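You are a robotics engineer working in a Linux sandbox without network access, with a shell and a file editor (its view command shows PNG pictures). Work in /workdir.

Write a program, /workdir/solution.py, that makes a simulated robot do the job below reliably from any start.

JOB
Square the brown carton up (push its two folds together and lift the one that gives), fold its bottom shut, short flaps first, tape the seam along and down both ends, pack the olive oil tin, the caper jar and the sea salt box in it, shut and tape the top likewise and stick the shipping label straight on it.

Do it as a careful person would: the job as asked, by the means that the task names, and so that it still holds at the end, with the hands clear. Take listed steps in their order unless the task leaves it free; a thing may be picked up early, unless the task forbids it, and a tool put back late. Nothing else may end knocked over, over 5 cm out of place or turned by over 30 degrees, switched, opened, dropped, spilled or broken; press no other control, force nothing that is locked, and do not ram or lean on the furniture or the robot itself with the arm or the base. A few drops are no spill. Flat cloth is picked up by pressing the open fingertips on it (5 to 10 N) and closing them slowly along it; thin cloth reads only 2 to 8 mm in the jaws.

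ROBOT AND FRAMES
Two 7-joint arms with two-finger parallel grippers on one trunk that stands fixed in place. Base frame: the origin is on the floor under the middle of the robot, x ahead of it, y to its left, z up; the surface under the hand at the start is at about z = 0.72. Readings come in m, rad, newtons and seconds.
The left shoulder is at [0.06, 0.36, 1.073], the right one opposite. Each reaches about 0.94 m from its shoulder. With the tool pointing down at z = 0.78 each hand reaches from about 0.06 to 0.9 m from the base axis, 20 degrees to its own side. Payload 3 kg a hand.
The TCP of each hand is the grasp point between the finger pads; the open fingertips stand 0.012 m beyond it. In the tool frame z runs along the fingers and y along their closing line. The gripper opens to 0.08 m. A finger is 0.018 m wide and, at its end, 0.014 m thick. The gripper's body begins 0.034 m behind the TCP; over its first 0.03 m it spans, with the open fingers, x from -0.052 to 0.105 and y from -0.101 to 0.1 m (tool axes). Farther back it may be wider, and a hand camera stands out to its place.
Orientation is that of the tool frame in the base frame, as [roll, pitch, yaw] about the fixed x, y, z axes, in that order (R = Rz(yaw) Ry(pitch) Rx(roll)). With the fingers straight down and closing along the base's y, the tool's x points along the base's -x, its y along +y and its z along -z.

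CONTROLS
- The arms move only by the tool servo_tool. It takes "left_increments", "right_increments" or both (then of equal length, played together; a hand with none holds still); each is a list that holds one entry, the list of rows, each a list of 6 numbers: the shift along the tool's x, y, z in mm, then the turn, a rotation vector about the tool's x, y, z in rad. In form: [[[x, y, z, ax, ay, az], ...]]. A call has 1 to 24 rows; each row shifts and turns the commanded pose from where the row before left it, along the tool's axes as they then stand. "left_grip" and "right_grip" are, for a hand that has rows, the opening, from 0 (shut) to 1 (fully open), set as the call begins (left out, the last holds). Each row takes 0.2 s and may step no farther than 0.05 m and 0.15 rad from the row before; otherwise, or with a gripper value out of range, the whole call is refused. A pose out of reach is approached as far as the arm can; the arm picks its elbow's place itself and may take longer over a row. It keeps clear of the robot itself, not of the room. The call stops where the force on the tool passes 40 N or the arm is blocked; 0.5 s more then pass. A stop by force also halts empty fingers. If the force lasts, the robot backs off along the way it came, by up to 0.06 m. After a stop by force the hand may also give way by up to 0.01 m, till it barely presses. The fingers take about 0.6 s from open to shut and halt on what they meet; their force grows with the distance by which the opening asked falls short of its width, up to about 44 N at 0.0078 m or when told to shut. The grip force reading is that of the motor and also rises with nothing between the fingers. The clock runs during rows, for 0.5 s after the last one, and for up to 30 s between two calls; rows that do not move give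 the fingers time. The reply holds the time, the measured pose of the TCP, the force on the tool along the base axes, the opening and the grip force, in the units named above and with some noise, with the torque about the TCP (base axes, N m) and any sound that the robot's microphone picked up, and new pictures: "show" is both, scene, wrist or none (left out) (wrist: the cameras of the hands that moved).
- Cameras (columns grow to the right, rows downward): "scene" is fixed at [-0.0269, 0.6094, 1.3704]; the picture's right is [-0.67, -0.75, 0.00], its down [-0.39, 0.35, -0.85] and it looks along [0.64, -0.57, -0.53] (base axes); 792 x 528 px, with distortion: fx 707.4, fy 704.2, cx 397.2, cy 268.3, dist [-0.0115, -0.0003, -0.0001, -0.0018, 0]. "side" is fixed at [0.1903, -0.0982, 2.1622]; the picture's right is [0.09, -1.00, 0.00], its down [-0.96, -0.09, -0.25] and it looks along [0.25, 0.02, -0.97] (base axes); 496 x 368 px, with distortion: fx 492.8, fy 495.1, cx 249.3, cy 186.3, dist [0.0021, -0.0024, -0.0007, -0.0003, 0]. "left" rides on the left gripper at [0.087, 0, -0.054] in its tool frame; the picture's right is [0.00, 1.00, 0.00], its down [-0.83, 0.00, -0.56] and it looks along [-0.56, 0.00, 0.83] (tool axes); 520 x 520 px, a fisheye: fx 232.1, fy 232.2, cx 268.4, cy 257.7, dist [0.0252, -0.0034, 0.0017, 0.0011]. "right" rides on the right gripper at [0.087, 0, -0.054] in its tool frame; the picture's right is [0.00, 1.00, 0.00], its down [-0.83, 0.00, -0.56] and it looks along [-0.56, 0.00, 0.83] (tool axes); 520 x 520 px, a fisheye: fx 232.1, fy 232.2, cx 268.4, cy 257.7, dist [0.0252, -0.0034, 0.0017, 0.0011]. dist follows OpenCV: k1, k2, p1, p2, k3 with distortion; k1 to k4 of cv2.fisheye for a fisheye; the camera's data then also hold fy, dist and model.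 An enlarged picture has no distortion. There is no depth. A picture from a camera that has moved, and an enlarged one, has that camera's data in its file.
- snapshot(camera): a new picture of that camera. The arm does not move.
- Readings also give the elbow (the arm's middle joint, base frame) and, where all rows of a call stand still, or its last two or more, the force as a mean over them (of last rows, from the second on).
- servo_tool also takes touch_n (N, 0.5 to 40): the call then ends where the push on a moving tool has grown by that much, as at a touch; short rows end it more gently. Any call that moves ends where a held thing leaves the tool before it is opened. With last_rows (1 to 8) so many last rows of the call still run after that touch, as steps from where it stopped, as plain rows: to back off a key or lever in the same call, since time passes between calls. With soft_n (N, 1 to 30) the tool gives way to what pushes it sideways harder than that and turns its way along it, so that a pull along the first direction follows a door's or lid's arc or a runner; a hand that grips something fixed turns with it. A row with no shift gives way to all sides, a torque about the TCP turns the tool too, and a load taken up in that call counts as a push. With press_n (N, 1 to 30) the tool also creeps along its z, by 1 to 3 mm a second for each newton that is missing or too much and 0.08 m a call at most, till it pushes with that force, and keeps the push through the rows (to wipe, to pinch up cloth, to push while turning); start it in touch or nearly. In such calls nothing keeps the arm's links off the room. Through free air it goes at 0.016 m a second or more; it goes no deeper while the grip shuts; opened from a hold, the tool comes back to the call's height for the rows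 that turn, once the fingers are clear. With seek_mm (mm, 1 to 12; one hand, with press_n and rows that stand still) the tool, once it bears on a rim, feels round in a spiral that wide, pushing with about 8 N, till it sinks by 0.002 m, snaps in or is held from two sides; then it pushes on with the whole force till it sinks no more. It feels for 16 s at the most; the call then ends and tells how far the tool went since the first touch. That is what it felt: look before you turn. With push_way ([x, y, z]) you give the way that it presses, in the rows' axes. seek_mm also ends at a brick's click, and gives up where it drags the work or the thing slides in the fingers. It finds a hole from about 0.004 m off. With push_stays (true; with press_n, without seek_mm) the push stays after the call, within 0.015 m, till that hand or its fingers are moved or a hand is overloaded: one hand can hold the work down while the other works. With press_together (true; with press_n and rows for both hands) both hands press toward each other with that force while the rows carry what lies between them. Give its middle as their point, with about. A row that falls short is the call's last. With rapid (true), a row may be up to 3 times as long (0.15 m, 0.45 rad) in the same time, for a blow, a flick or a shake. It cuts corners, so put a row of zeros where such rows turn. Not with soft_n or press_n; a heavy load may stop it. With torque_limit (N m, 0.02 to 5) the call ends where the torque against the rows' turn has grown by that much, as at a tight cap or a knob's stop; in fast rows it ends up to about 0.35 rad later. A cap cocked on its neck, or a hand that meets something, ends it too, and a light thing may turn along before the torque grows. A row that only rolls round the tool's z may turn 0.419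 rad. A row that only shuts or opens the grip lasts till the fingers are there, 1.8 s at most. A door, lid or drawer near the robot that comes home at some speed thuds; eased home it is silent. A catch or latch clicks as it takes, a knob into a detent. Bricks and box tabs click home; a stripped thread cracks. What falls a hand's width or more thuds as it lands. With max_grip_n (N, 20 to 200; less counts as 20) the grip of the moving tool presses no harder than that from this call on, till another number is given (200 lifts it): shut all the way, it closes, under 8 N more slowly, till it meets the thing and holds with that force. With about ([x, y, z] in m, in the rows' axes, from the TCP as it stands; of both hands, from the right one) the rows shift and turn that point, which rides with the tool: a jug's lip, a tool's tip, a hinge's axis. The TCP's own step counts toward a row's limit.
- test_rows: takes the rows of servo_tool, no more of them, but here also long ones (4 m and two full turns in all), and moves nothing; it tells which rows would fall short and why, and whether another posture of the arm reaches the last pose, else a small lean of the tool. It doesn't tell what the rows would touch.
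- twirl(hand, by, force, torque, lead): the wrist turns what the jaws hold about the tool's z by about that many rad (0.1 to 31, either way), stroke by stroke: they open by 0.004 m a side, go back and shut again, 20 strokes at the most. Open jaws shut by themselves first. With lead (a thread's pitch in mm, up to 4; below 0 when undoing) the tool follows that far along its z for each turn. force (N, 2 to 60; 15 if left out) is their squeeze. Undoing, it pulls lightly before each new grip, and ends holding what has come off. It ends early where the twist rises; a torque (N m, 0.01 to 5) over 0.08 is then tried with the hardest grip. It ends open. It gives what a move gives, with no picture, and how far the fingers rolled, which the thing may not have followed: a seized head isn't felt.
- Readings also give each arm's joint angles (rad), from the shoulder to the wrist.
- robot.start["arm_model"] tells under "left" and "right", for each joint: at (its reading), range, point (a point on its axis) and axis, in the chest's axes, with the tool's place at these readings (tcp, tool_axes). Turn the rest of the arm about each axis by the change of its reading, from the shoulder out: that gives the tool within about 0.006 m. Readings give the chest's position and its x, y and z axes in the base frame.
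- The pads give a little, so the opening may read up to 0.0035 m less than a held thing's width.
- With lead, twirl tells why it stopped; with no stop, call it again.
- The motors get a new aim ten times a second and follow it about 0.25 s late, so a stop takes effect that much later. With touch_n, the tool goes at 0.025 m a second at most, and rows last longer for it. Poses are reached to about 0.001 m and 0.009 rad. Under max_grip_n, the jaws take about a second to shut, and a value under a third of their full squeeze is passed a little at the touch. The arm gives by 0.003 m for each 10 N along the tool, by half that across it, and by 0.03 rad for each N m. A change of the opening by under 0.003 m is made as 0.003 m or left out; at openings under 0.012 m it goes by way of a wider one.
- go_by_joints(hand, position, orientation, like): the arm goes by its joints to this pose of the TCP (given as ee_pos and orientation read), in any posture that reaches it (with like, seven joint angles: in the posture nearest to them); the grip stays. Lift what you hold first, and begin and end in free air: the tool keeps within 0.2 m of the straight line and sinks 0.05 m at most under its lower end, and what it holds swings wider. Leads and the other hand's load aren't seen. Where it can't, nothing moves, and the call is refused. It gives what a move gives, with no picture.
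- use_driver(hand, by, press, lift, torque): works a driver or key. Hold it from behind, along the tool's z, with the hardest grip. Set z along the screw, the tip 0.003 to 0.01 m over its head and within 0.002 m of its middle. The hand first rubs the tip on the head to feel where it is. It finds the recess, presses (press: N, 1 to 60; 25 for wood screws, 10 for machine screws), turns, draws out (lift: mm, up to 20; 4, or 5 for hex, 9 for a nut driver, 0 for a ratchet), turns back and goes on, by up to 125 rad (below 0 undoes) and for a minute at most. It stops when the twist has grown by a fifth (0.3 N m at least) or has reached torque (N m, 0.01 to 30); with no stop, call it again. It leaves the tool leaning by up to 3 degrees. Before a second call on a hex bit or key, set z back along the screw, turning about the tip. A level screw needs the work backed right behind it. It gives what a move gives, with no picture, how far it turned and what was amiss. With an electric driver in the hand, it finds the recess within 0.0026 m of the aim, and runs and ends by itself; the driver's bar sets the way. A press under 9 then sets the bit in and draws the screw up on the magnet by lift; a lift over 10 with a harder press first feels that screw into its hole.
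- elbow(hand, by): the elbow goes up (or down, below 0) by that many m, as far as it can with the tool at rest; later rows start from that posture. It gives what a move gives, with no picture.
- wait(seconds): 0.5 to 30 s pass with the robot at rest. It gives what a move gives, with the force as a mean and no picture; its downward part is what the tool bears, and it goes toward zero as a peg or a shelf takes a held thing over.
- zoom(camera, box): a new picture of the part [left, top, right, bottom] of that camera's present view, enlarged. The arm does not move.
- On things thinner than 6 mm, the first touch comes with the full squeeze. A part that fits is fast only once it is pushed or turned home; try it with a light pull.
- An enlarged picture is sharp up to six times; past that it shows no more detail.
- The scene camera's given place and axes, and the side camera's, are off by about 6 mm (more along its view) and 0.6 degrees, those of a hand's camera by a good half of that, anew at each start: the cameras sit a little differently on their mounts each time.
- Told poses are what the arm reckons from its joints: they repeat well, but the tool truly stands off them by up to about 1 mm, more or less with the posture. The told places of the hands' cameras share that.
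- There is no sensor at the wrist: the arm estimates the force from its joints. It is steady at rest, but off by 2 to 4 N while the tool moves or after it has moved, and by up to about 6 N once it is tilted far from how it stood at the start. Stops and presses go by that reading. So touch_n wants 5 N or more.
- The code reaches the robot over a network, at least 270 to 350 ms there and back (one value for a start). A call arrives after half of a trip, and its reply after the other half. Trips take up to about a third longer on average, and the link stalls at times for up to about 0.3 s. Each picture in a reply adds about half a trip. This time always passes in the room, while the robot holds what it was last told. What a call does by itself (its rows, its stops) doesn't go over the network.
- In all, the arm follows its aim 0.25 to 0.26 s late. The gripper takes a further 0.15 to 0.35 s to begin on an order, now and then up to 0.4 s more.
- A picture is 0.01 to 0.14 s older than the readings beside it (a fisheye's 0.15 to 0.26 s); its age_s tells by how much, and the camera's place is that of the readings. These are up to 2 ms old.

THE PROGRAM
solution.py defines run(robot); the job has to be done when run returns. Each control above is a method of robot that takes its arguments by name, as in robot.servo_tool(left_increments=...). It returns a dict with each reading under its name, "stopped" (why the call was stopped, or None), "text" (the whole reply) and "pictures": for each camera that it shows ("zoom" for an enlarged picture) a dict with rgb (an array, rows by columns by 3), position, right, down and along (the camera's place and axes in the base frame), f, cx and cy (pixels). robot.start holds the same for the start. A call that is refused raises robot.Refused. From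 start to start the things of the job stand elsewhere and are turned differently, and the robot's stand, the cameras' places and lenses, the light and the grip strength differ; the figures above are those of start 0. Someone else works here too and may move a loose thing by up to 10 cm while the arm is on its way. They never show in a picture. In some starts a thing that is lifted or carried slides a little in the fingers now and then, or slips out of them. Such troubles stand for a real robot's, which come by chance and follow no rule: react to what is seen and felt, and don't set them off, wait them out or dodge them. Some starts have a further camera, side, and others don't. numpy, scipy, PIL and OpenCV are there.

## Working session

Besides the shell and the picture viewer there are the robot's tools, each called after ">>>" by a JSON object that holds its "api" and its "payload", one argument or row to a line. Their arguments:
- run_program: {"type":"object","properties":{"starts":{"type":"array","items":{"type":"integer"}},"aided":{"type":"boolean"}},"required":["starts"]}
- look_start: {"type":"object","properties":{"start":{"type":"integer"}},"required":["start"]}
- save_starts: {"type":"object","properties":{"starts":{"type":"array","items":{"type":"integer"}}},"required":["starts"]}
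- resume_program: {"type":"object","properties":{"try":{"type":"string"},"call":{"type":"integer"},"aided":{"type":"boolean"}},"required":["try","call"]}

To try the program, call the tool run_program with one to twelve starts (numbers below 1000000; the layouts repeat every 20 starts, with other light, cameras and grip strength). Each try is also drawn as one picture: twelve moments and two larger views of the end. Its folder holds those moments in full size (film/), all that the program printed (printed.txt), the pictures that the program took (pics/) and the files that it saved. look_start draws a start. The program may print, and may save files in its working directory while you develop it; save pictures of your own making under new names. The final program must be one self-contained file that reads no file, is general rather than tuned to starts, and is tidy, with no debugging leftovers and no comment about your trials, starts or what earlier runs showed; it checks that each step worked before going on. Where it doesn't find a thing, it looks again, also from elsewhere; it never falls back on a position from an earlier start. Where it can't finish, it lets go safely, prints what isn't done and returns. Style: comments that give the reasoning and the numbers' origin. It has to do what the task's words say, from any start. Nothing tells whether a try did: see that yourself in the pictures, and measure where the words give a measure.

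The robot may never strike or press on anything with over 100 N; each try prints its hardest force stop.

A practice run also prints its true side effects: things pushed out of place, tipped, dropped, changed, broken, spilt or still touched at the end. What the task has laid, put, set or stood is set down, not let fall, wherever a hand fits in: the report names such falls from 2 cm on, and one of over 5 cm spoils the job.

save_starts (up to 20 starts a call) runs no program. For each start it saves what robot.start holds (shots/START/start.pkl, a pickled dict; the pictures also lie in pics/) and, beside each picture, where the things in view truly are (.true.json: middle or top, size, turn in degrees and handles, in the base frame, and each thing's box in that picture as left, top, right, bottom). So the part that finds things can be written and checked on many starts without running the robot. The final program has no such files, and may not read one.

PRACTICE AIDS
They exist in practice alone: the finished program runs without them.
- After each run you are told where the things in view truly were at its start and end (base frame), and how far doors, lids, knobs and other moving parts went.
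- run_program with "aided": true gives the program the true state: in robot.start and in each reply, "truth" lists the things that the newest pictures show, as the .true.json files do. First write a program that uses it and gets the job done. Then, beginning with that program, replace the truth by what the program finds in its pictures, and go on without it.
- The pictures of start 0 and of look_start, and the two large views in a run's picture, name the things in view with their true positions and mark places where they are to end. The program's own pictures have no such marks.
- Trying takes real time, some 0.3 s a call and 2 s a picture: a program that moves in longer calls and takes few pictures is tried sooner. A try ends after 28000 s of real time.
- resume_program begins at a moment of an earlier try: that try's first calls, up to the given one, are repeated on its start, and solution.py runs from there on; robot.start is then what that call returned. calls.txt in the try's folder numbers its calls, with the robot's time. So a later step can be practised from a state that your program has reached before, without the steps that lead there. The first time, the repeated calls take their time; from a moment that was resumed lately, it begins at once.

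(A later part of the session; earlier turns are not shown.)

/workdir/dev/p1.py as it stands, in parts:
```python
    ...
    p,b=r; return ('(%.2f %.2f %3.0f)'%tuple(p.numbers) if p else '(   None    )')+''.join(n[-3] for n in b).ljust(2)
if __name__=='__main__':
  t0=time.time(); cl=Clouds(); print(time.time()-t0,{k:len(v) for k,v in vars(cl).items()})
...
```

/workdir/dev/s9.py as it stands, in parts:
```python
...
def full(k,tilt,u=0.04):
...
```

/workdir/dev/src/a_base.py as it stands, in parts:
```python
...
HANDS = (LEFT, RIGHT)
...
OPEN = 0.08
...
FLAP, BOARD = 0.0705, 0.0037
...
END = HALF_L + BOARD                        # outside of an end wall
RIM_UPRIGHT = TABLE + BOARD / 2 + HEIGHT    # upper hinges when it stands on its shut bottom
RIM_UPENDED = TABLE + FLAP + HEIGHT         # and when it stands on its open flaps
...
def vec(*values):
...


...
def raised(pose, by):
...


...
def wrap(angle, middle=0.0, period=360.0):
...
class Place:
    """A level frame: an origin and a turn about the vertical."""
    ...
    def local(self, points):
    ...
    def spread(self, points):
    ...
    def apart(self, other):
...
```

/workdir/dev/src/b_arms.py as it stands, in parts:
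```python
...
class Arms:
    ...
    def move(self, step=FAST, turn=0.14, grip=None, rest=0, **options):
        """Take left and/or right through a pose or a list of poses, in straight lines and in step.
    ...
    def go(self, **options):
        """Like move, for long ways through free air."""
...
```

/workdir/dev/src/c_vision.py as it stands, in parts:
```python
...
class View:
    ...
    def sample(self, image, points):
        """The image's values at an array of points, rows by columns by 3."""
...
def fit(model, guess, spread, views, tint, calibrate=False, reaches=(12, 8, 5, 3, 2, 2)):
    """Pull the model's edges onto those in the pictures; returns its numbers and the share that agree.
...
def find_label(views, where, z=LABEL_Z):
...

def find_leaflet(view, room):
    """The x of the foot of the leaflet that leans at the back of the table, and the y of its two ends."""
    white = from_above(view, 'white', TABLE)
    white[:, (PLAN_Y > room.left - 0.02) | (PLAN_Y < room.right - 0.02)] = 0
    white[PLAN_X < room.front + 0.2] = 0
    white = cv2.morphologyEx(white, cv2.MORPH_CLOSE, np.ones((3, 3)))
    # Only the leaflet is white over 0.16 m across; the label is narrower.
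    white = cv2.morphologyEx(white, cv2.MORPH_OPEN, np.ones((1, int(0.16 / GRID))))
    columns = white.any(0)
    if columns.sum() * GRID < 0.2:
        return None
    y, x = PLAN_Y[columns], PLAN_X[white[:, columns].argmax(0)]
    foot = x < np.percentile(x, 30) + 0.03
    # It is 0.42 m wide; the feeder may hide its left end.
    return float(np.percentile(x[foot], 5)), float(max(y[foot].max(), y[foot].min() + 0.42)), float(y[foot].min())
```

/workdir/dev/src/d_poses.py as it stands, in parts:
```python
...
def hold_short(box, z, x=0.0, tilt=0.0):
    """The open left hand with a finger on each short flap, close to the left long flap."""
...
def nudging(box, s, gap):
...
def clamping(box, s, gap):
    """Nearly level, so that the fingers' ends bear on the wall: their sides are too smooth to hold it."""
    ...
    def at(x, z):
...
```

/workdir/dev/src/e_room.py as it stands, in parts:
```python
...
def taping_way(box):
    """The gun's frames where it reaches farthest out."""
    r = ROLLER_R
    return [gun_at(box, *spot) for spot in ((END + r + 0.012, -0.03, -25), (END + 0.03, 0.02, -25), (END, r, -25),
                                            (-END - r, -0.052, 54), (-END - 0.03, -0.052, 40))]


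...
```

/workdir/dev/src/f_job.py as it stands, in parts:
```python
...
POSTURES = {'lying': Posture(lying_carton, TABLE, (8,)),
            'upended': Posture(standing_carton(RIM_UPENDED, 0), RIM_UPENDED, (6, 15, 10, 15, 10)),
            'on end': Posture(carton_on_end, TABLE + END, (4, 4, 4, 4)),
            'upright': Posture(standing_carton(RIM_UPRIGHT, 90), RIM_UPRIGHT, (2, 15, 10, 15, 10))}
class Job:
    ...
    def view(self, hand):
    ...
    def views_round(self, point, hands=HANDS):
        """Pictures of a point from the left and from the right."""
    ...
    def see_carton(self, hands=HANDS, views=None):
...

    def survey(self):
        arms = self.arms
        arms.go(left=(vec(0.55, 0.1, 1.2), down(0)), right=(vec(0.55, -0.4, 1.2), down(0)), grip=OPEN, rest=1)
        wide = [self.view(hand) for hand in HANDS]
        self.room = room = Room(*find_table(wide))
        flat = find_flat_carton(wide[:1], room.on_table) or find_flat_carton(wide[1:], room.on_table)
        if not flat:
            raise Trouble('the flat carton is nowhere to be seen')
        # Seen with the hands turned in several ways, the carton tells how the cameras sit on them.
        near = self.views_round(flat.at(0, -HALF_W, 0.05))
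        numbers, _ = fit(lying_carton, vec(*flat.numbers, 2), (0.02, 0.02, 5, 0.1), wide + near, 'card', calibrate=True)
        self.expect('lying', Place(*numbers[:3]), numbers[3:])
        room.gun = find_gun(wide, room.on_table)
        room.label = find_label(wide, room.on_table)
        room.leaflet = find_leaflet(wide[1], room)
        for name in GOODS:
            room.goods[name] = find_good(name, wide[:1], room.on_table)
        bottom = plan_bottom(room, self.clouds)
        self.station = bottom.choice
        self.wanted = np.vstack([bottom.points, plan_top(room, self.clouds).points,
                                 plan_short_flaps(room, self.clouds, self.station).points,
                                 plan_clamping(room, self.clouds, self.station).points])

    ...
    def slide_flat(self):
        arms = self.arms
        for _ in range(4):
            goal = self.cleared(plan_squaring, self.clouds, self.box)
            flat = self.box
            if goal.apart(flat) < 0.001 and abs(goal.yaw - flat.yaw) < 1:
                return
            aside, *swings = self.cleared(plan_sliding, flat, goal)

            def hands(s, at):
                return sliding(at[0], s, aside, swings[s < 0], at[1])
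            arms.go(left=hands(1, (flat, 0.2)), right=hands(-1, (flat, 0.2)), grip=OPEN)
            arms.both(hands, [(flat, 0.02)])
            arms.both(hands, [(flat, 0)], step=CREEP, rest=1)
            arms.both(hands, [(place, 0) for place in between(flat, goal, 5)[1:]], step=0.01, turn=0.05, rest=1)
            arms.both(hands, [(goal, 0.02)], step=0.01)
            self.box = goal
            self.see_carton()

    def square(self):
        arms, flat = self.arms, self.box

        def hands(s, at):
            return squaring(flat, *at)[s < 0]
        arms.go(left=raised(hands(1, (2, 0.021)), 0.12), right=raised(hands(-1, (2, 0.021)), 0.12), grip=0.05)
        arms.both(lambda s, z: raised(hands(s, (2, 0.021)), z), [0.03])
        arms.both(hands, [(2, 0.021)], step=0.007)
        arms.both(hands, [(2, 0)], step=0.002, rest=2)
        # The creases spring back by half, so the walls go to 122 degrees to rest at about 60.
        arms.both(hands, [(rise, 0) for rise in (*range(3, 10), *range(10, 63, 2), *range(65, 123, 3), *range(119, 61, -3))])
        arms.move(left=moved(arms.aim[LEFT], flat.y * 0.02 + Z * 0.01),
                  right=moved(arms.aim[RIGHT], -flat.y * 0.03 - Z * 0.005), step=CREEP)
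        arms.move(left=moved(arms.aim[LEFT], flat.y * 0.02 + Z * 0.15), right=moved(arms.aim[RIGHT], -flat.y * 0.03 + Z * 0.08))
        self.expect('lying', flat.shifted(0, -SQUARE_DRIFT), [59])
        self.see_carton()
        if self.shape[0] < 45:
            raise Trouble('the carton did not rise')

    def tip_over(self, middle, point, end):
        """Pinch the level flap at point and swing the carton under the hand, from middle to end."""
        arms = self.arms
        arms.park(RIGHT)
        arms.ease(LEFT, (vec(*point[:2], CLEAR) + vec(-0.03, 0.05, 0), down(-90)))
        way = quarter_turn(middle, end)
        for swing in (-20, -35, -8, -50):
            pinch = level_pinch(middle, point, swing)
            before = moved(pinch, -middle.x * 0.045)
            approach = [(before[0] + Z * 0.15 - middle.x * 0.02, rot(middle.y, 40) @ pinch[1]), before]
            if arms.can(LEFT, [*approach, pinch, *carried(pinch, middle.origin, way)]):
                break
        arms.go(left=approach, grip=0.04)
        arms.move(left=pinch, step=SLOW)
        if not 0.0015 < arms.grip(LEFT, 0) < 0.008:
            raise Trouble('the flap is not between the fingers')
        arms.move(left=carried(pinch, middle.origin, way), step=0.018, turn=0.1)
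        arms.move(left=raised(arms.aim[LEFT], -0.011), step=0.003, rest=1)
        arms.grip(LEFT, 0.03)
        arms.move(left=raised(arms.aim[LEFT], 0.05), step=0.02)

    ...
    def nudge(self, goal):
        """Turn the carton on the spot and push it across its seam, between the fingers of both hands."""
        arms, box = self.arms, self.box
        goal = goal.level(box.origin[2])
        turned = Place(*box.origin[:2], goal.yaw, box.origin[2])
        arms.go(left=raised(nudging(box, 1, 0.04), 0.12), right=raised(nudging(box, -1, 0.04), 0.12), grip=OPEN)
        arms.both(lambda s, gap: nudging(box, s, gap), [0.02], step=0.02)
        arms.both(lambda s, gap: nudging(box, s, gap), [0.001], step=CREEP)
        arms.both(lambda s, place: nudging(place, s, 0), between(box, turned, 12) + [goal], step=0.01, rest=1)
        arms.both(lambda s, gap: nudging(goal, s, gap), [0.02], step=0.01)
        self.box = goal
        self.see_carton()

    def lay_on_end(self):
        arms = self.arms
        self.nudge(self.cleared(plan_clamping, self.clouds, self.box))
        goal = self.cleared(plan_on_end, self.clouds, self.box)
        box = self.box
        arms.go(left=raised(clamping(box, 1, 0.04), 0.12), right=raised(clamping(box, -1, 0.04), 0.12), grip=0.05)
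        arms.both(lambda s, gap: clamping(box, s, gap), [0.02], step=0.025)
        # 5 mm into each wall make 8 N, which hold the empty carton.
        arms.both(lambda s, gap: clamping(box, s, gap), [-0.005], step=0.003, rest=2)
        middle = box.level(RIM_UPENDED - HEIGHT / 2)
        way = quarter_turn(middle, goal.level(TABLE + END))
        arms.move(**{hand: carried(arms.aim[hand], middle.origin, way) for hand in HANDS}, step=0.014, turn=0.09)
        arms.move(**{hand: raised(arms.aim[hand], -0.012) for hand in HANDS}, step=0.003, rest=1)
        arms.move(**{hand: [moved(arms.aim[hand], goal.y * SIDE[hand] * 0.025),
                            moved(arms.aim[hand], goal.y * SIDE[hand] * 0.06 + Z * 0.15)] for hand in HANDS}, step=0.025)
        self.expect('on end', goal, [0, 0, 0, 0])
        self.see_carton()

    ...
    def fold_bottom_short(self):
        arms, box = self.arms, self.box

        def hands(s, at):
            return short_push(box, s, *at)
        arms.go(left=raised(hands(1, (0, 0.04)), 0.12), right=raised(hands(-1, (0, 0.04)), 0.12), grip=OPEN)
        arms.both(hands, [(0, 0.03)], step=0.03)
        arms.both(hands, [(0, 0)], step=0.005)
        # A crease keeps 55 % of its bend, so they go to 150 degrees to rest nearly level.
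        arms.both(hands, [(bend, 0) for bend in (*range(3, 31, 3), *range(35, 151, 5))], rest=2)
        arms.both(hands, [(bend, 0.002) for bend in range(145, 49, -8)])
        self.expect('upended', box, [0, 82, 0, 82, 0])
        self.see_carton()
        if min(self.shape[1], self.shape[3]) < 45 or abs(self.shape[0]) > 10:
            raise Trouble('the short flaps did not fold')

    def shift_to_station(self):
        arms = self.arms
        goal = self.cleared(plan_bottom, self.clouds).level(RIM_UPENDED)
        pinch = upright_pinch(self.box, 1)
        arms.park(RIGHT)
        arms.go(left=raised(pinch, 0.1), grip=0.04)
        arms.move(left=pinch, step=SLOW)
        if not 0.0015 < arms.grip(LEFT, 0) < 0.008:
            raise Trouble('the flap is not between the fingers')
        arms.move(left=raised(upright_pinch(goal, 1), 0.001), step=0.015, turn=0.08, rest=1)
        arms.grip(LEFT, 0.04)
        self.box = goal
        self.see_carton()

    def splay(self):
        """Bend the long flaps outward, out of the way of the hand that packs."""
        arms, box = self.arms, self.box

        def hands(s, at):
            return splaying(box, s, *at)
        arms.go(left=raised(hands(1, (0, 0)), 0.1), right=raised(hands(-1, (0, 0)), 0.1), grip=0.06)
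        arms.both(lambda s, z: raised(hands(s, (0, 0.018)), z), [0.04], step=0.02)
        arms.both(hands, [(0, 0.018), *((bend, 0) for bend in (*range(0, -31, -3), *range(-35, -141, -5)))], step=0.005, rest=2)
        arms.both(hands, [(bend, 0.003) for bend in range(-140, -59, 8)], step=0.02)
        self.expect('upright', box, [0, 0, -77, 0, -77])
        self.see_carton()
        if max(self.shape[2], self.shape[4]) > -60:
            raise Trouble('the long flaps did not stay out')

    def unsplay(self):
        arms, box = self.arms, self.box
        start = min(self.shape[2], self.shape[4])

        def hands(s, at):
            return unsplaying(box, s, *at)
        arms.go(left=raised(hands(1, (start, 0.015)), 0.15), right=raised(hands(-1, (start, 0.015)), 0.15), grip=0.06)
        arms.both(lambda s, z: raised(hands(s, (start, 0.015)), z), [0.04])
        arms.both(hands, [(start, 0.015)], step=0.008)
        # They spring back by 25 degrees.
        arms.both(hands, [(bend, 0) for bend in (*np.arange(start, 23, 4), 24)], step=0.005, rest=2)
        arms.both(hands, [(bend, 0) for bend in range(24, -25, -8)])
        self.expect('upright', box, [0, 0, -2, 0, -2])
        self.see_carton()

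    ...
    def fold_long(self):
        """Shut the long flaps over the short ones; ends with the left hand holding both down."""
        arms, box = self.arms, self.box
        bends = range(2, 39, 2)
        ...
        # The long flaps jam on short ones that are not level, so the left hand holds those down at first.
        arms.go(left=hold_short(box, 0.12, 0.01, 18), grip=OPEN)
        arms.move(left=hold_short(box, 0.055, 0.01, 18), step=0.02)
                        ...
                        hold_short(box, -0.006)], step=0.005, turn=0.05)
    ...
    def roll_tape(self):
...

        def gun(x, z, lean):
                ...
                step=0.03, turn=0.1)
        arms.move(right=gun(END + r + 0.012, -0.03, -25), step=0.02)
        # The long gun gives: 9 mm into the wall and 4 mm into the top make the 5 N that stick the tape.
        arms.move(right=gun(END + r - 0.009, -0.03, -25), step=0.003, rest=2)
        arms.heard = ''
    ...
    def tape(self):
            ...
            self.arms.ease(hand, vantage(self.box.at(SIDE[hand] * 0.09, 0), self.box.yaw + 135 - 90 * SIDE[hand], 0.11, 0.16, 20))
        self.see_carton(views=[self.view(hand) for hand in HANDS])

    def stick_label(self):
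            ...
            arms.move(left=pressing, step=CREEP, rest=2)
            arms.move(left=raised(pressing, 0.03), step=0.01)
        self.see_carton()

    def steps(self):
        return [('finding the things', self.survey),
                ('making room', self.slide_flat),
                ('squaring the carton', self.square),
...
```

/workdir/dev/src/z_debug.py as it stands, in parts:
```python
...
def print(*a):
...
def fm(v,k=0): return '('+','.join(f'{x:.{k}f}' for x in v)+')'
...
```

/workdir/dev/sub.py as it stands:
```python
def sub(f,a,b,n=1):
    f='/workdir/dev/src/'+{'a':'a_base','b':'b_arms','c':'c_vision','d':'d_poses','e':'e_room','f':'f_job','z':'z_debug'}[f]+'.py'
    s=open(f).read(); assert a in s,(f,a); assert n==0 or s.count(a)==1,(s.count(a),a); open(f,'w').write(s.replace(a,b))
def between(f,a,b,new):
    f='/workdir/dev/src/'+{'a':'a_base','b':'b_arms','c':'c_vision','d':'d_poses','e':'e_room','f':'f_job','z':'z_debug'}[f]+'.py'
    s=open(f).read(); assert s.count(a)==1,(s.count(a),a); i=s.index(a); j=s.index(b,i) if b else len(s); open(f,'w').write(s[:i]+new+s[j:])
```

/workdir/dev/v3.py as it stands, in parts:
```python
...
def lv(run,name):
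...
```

>>> {"api": "resume_program", "payload": {
  "try": "062_start5",
  "call": 275,
  "aided": true
}}

```text
start 5: the program ran to its end; ended at 967 s after 103 calls; force stops 0; side effects: none; picture: runs/064_start5/film.png
truly, at the start (base frame, m): brown carton middle [0.518, -0.125, 0.722], turned -90.0 degrees; olive oil tin middle [0.422, 0.16, 0.74], turned -38.0 degrees; brown carton inside top [0.473, -0.125, 0.793], turned -90.0 degrees; caper jar middle [0.596, 0.136, 0.753], turned -19.0 degrees; sea salt box middle [0.755, 0.088, 0.74], turned -99.0 degrees; shipping label middle [0.743, -0.045, 0.795], turned -90.0 degrees; brown carton back top flap middle [0.604, -0.265, 0.731], turned to 0.0 degrees (shut 90.0, open 0.0); brown carton back wall middle [0.518, -0.265, 0.731], turned to 178.0 degrees (shut 90.0, open 0.0); brown carton front top flap middle [0.604, -0.125, 0.722], turned to 0.0 degrees (shut 90.0, open 0.0); green lid middle [0.513, 0.265, 0.732], turned -90.0 degrees; brown carton right top flap middle [0.6, -0.3, 0.724], turned to -0.0 degrees (shut 90.0, open 0.0); brown carton left top flap middle [0.6, -0.09, 0.728], turned to 0.0 degrees (shut 90.0, open 0.0); blue lid middle [0.598, 0.265, 0.732], turned -90.0 degrees; brown carton right wall middle [0.518, -0.3, 0.724], turned to 2.0 degrees (shut 90.0, open 0.0); brown carton left wall middle [0.518, -0.09, 0.728], turned to 2.0 degrees (shut 90.0, open 0.0); black lid middle [0.428, 0.265, 0.732], turned -90.0 degrees
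truly, at the end (base frame, m): brown carton middle [0.49, -0.218, 0.772], turned 43.0 degrees; olive oil tin middle [0.557, -0.252, 0.746], turned -139.0 degrees; sea salt box middle [0.544, -0.264, 0.786], turned -138.0 degrees; shipping label middle [0.518, -0.236, 0.825], turned -47.0 degrees; brown carton back top flap middle [0.565, -0.296, 0.823], turned to 90.2 degrees (shut 90.0, open 0.0); brown carton front top flap middle [0.514, -0.244, 0.823], turned to 90.2 degrees (shut 90.0, open 0.0); brown carton right top flap middle [0.592, -0.222, 0.819], turned to 89.9 degrees (shut 90.0, open 0.0); brown carton left top flap middle [0.487, -0.318, 0.819], turned to 89.9 degrees (shut 90.0, open 0.0); brown carton back wall middle [0.589, -0.322, 0.772], turned to 91.0 degrees (shut 90.0, open 0.0); brown carton right wall middle [0.618, -0.197, 0.772], turned to 89.0 degrees (shut 90.0, open 0.0); brown carton left wall middle [0.461, -0.343, 0.772], turned to 89.0 degrees (shut 90.0, open 0.0); red tape gun middle [0.553, -0.475, 0.749], turned 12.0 degrees; brown carton back bottom flap middle [0.565, -0.296, 0.722], turned to 90.0 degrees (shut 90.0, open 0.0); brown carton front bottom flap middle [0.514, -0.244, 0.722], turned to 90.0 degrees (shut 90.0, open 0.0); brown carton right bottom flap middle [0.592, -0.222, 0.725], turned to 89.7 degrees (shut 90.0, open 0.0); brown carton left bottom flap middle [0.487, -0.318, 0.725], turned to 89.7 degrees (shut 90.0, open 0.0)
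truly, parts that move: brown carton back top flap turns from 90 (shut) to 0 (open) degrees: 0 at the start, -0.7 to 90.3 on the way, 90.2 at the end; brown carton back wall turns from 90 (shut) to 0 (open) degrees: 178 at the start, 90.9 to 178 on the way, 91 at the end; brown carton front top flap turns from 90 (shut) to 0 (open) degrees: 0 at the start, -2.5 to 90.3 on the way, 90.2 at the end; brown carton right top flap turns from 90 (shut) to 0 (open) degrees: -0 at the start, -0 to 93 on the way, 89.9 at the end; brown carton left top flap turns from 90 (shut) to 0 (open) degrees: 0 at the start, 0 to 91.8 on the way, 89.9 at the end; brown carton right wall turns from 90 (shut) to 0 (open) degrees: 2 at the start, 2 to 89.1 on the way, 89 at the end; brown carton left wall turns from 90 (shut) to 0 (open) degrees: 2 at the start, 2 to 89.1 on the way, 89 at the end; brown carton back bottom flap turns from 90 (shut) to 0 (open) degrees: 90 at the start, 90 to 90 on the way, 90 at the end
```

```bash
cd /workdir; dev/L 220; ls runs/064_start5 | tr '\n' ' '; dev/M 3 520 'v3[3-9]*'
```

```text
/workdir/runs/064_start5
[16] folding the long top flaps #276 t687
  #297 see (460,-180,42.7) d(-4,-12) (-1,90,90,90,90) a0.76 e(0.7,0.1,0.3)max1.1 dyaw-0.3 kbf=90 ktf=90 fbf=90 ftf=90 lbf=90 ltf=90 lw=89 rbf=90 rtf=90
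[17] taping the top #297 t746
  find_gun gun (472,-508,11.3) e(2.0,0.1,0.3)
  #321 servo heard: snap, rip
  #323 servo heard: snap
  #335 see (460,-180,42.7) d(-1,-0) (-1,90,90,90,90) a0.83 e(-0.2,0.1,0.3)max1.1 dyaw-0.3 kbf=90 ktf=90 fbf=90 ftf=90 lbf=90 ltf=90 lw=89 rbf=90 rtf=90
[18] sticking the label on #335 t854
  plan_labelling (541,-268,42.7)  0.1s
  #345 moved olive oil tin (478,-163,746)->(559,-250,746) yaw-139.0 tilt3
  #345 moved sea salt box (464,-174,786)->(546,-262,786) yaw-138.0 tilt3
  #346 see (541,-268,42.9) d(0,-0) (-1,90,90,90,90) a0.80 e(-0.5,-0.1,0.3)max0.9 dyaw-0.1 kbf=90 ktf=90 fbf=90 ftf=90 lbf=90 ltf=90 lw=89 rtf=90
  find_label bel (742,-47,-0.4) e(-1.2,-1.6,-0.4)
  #378 see (540,-270,43.0) d(-1,-2) (-1,90,90,90,90) a0.76 e(0.1,0.2,0.3)max0.6 dyaw-0.0 kbf=90 ktf=90 fbf=90 ftf=90 ltf=90 lw=89 rbf=90 rtf=90
DONE t966
calls.txt film film.png fits.txt log.txt pics printed.txt q.txt solution.py state16.pkl state17.pkl state18.pkl v297r.json v297r.png v300r.json v300r.png v334l.json v334l.png v335r.json v335r.png v345l.json v345l.png v346r.json v346r.png v351l.json v351l.png v377l.json v377l.png v378r.json v378r.png 
```

View /tmp/a.jpg

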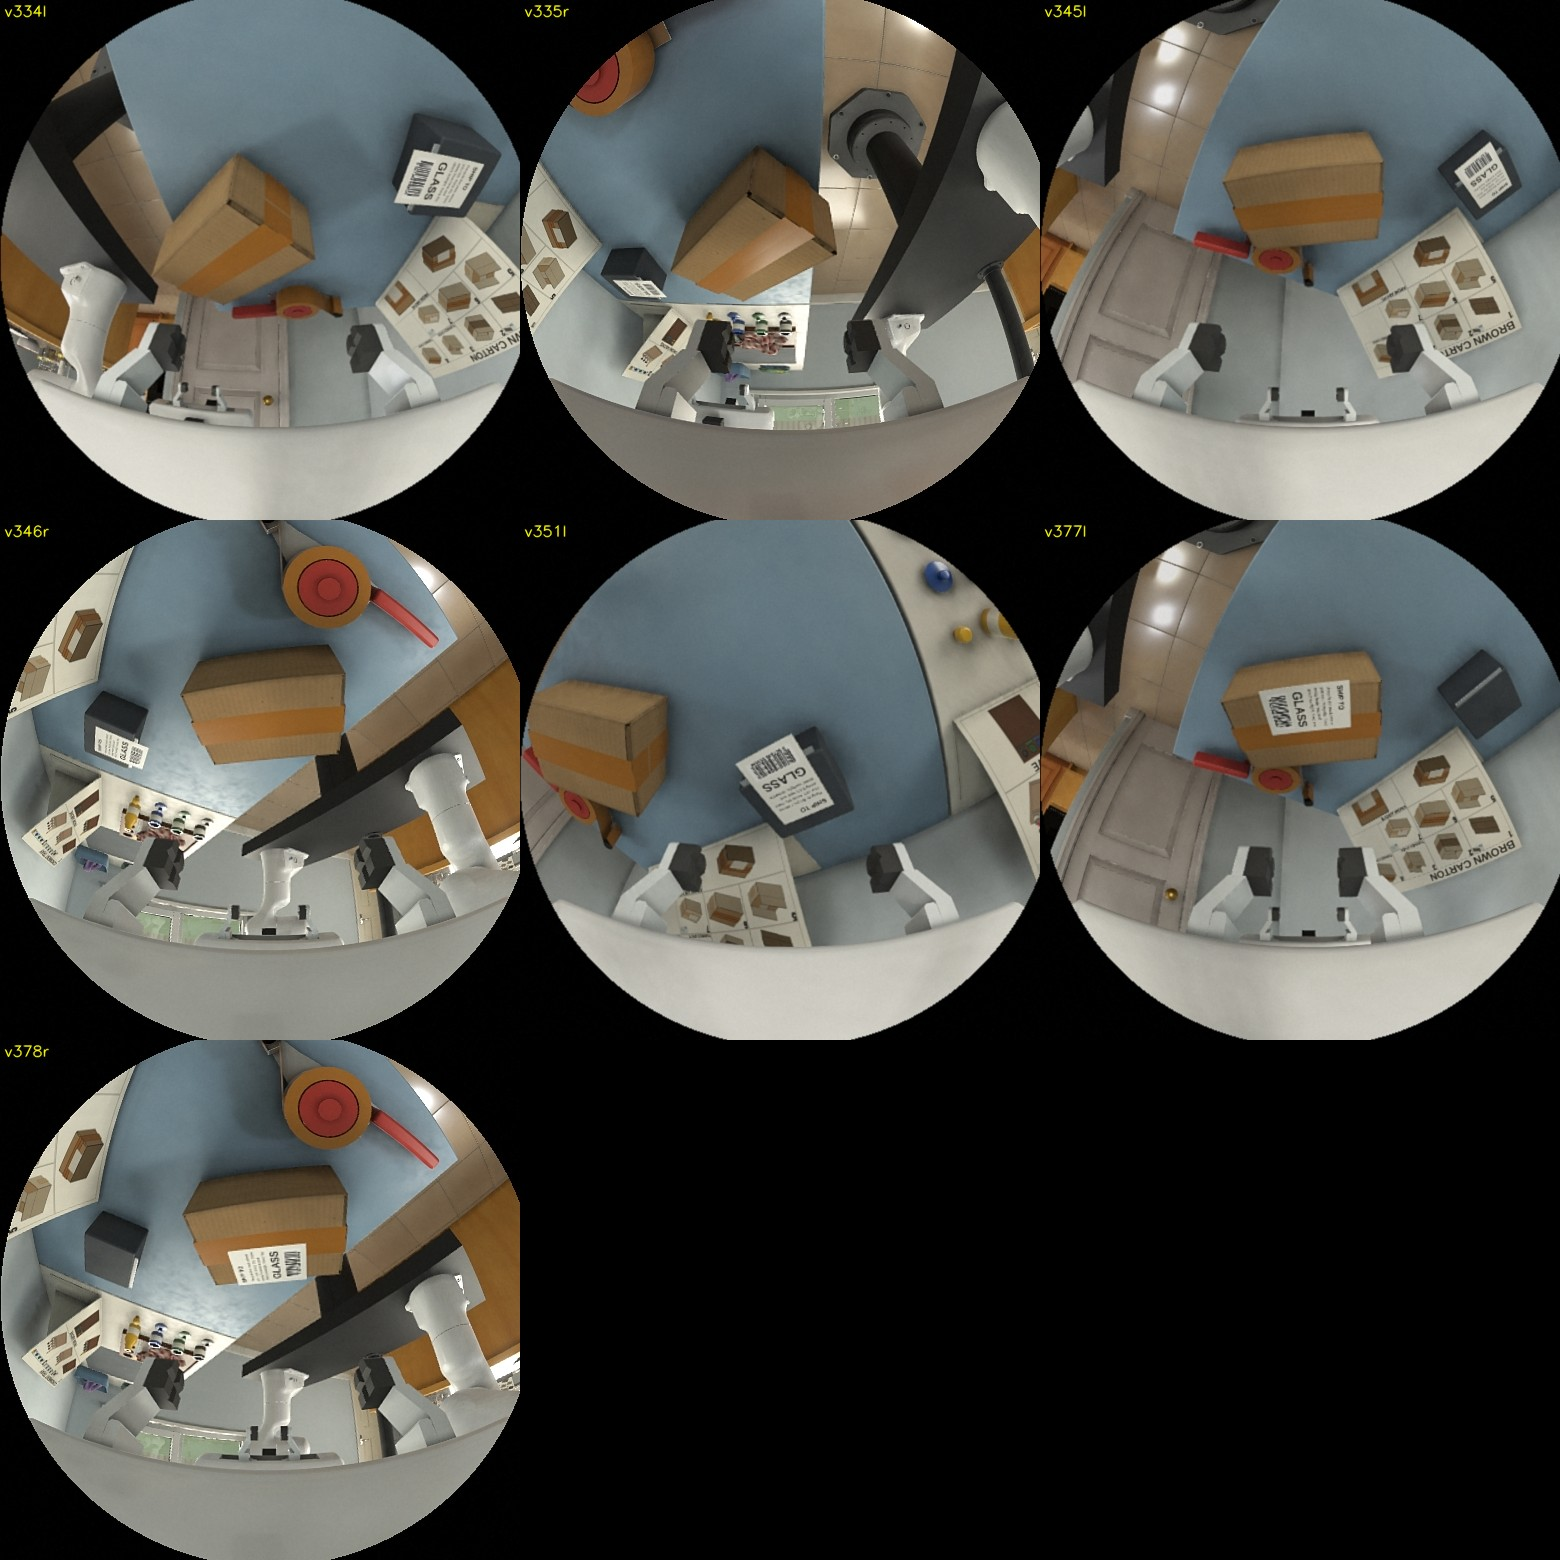

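```bash
cd /workdir/dev; grep -E "^32[0-4] " ../runs/064_start5/q.txt | awk '{print $1,$2,$8,$9}'; cat > t1.py <<'E'
exec(open('v3.py').read())
def faces(v,box,k=1500):
    u=np.arange(-0.075,0.075,1/k)
    out=[]
    for s in (1,-1):
        z=np.arange(0.005,-0.105,-1/k); P=box.spread(np.stack([np.full((len(z),len(u)),s*END),np.tile(u,(len(z),1)),np.tile(z[:,None],(1,len(u)))],-1)); out.append(P)
    x=np.arange(-0.11,0.11,1/k); out.append(box.spread(np.stack([np.tile(x[:,None],(1,len(u))),np.tile(u,(len(x),1)),np.full((len(x),len(u)),BOARD)],-1)))
    return out
if __name__=='__main__':
    box=Place(.460,-.180,42.7,RIM_UPRIGHT); rows=[]
    for n,k in (('v334l',0),('v335r',1)):
        v=lv('064',n); F=faces(v,box); P=np.vstack([F[k],F[2]])
        rgb=v.sample(v.rgb,P)[0]; sat=v.sample(v.saturation.astype(np.float32),P)[0]; hue=v.sample(v.hue.astype(np.float32),P)[0]
        rows+=[rgb[...,::-1],np.repeat(np.clip(sat*150,0,255)[...,None],3,2)]
        for r in (30,60,100,140,200,300,400,470): print(n,r,'tape %.2f %.0f card %.2f %.0f'%(np.median(sat[r,95:130]),np.median(hue[r,95:130]),np.median(sat[r,30:60]),np.median(hue[r,30:60])))
    cv2.imwrite('/tmp/a.jpg',np.hstack(rows))
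E
python3 t1.py
```

```text
320 820 R(279,-349,915) F(-4,-3,-2)
321 822 R(279,-349,910) F(-1,-3,-2)
322 824 R(263,-365,909) F(0,-3,-3)
323 828 R(540,-380,1091) F(-1,-0,-2)
324 829 R(540,-380,1090) F(0,0,-3)
v334l 30 tape 0.85 -62 card 0.37 -59
v334l 60 tape 0.74 -60 card 0.37 -59
v334l 100 tape 0.79 -60 card 0.36 -59
v334l 140 tape 0.74 -58 card 0.32 -57
v334l 200 tape 0.70 -57 card 0.31 -57
v334l 300 tape 0.80 -59 card 0.39 -58
v334l 400 tape 0.88 -62 card 0.39 -57
v334l 470 tape 0.88 -62 card 0.39 -58
v335r 30 tape 0.95 -63 card 0.43 -55
v335r 60 tape 0.92 -62 card 0.43 -56
v335r 100 tape 0.88 -60 card 0.42 -57
v335r 140 tape 0.80 -58 card 0.38 -57
v335r 200 tape 0.30 -47 card 0.38 -59
v335r 300 tape 0.42 -51 card 0.38 -58
v335r 400 tape 0.64 -57 card 0.38 -59
v335r 470 tape 0.60 -56 card 0.24 -59[ WARN:0@0.592] global loadsave.cpp:1063 imwrite_ Unsupported depth image for selected encoder is fallbacked to CV_8U.
```

View /tmp/a.jpg

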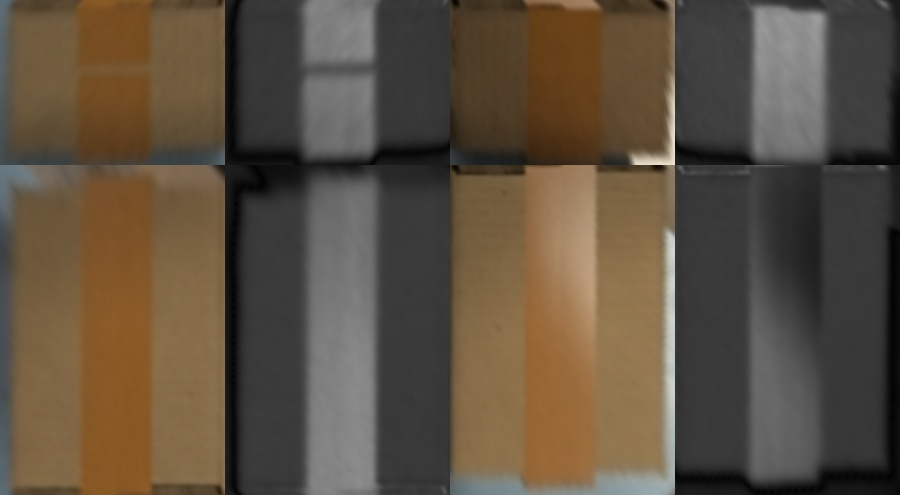

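```bash
cd /workdir/dev; cat > t2.py <<'E'
exec(open('t1.py').read().split("if __name__")[0])
rows=[]
for n,k,box in (('v129r',0,Place(.491,-.206,38.9,RIM_UPENDED)),('v139r',0,Place(.490,-.205,-.2,RIM_UPENDED)),('v138l',1,Place(.490,-.205,-.2,RIM_UPENDED)),('v230l',1,Place(.464,-.167,42.2,RIM_UPRIGHT)),('v185l',1,Place(.464,-.167,42.2,RIM_UPRIGHT))):
    v=lv('062',n); P=faces(v,box)[k]; rows+=[v.sample(v.rgb,P)[0][...,::-1]]
a=np.hstack(rows).astype(np.uint8); b=np.hstack([cv2.imread(rd('062')+f'/{n}.png')[60:360,80:455] for n in('v139r','v150l','v151r')])
cv2.imwrite('/tmp/a.jpg',np.vstack([a,b]))
E
python3 t2.py
```

```text
(no output)
```

View /tmp/a.jpg

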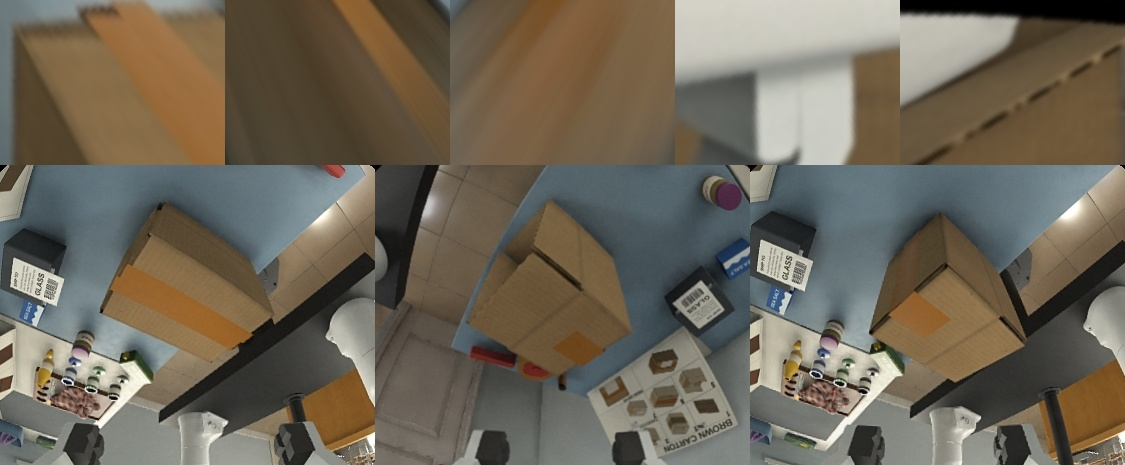

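```bash
cd /workdir/dev; python3 - <<'E'
from sub import *
sub('c','''def find_leaflet(''','''def tape_cover(box, views):
    """The share of the seam that is taped, and how far the tape runs down the far and the near end.

    The first view sees the far end and the second the near one. Tape is twice
    as saturated as the card beside it, except where it glares.
    """
    def taped(view, line):
        across = np.array([[box.at(x, y, z) for y in (-0.012, 0, 0.012, -0.045, 0.045)] for x, z in line])
        saturation = view.sample(view.saturation.astype(np.float32), across)[0]
        return saturation[:, :3].mean(1) > 1.3 * saturation[:, 3:].mean(1)

    seam = [(x, BOARD) for x in np.linspace(-0.1, 0.1, 41)]
    depths = np.arange(0.006, 0.07, 0.002)
    legs = [taped(view, [(s * END, -depth) for depth in depths]) for view, s in zip(views, (1, -1))]
    return (np.max([taped(view, seam) for view in views], axis=0).mean(),
            *(BOARD + depths[np.argmin([*leg[:-1], False])] for leg in legs))


def find_leaflet(''')
sub('f','''    def survey(self):''','''    def hover(self, grip, **poses):
        """Go to poses over the carton and look once more: someone may have moved it meanwhile."""
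        self.arms.go(grip=grip, rest=1, **poses)
        posture, expected = POSTURES[self.posture], vec(*self.box.numbers, *self.shape)
        views = [self.view(hand) for hand in poses]
        numbers, agree = fit(posture.model, expected, (0.01, 0.01, 3, *self.shape * 0 + 1), views, 'card', reaches=(12, 6, 3, 2))
        print('  hover', views[0].name, fm((numbers - expected)[:2] * 1000, 1), '%.1f a%.2f' % (numbers[2] - expected[2], agree))

    def survey(self):''')
sub('f',"arms.go(left=hands(1, (flat, 0.2)), right=hands(-1, (flat, 0.2)), grip=OPEN)","self.hover(OPEN, left=hands(1, (flat, 0.12)), right=hands(-1, (flat, 0.12)))")
sub('f',"arms.go(left=raised(hands(1, (2, 0.021)), 0.12), right=raised(hands(-1, (2, 0.021)), 0.12), grip=0.05)","self.hover(0.05, left=raised(hands(1, (2, 0.021)), 0.1), right=raised(hands(-1, (2, 0.021)), 0.1))")
sub('f',"arms.go(left=approach, grip=0.04)","self.hover(0.04, left=approach)")
sub('f',"arms.go(left=raised(nudging(box, 1, 0.04), 0.12), right=raised(nudging(box, -1, 0.04), 0.12), grip=OPEN)","self.hover(OPEN, left=raised(nudging(box, 1, 0.04), 0.12), right=raised(nudging(box, -1, 0.04), 0.12))")
sub('f',"arms.go(left=raised(clamping(box, 1, 0.04), 0.12), right=raised(clamping(box, -1, 0.04), 0.12), grip=0.05)","arms.go(left=raised(clamping(box, 1, 0.04), 0.12), right=raised(clamping(box, -1, 0.04), 0.12), grip=0.05)")
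sub('f',"arms.go(left=raised(hands(1, (0, 0.04)), 0.12), right=raised(hands(-1, (0, 0.04)), 0.12), grip=OPEN)","self.hover(OPEN, left=raised(hands(1, (0, 0.04)), 0.12), right=raised(hands(-1, (0, 0.04)), 0.12))")
sub('f',"arms.go(left=raised(pinch, 0.1), grip=0.04)","self.hover(0.04, left=raised(pinch, 0.1))")
sub('f',"arms.go(left=raised(hands(1, (0, 0)), 0.1), right=raised(hands(-1, (0, 0)), 0.1), grip=0.06)","self.hover(0.06, left=raised(hands(1, (0, 0)), 0.1), right=raised(hands(-1, (0, 0)), 0.1))")
sub('f',"arms.go(left=raised(hands(1, (start, 0.015)), 0.15), right=raised(hands(-1, (start, 0.015)), 0.15), grip=0.06)","self.hover(0.06, left=raised(hands(1, (start, 0.015)), 0.15), right=raised(hands(-1, (start, 0.015)), 0.15))")
sub('f',"arms.go(left=hold_short(box, 0.12, 0.01, 18), grip=OPEN)","self.hover(OPEN, left=hold_short(box, 0.12, 0.01, 18))")
sub('f','''        self.see_carton(views=[self.view(hand) for hand in HANDS])
''','''        views = [self.view(hand) for hand in HANDS]
        self.see_carton(views=views)
        print('  tape', fm(tape_cover(self.box, views), 3), views[0].name)
''')
sub('f','''        arms.move(right=gun(END + r + 0.012, -0.03, -25), step=0.02)''','''        arms.move(right=gun(END + r + 0.012, -0.04, -25), step=0.02)''')
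sub('f','''gun(END + r - 0.009, -0.03, -25), step=0.003''','''gun(END + r - 0.009, -0.04, -25), step=0.003''')
sub('e',"((END + r + 0.012, -0.03, -25),","((END + r + 0.012, -0.04, -25),")
sub('f','''            arms.move(left=raised(pressing, 0.03), step=0.01)
        self.see_carton()
''','''            arms.move(left=raised(pressing, 0.03), step=0.01)
        views = self.views_round(box.origin)
        self.see_carton(views=views)
        label = find_label(views, lambda x, y: Place(x, y, 0).apart(self.box) < END, RIM_UPRIGHT + BOARD)
        print('  label', label and (fm(self.box.local(label.origin) * 1000, 1), wrap(label.yaw - self.box.yaw, period=180)))
''')
E
./B
```

```text
(no output)
```

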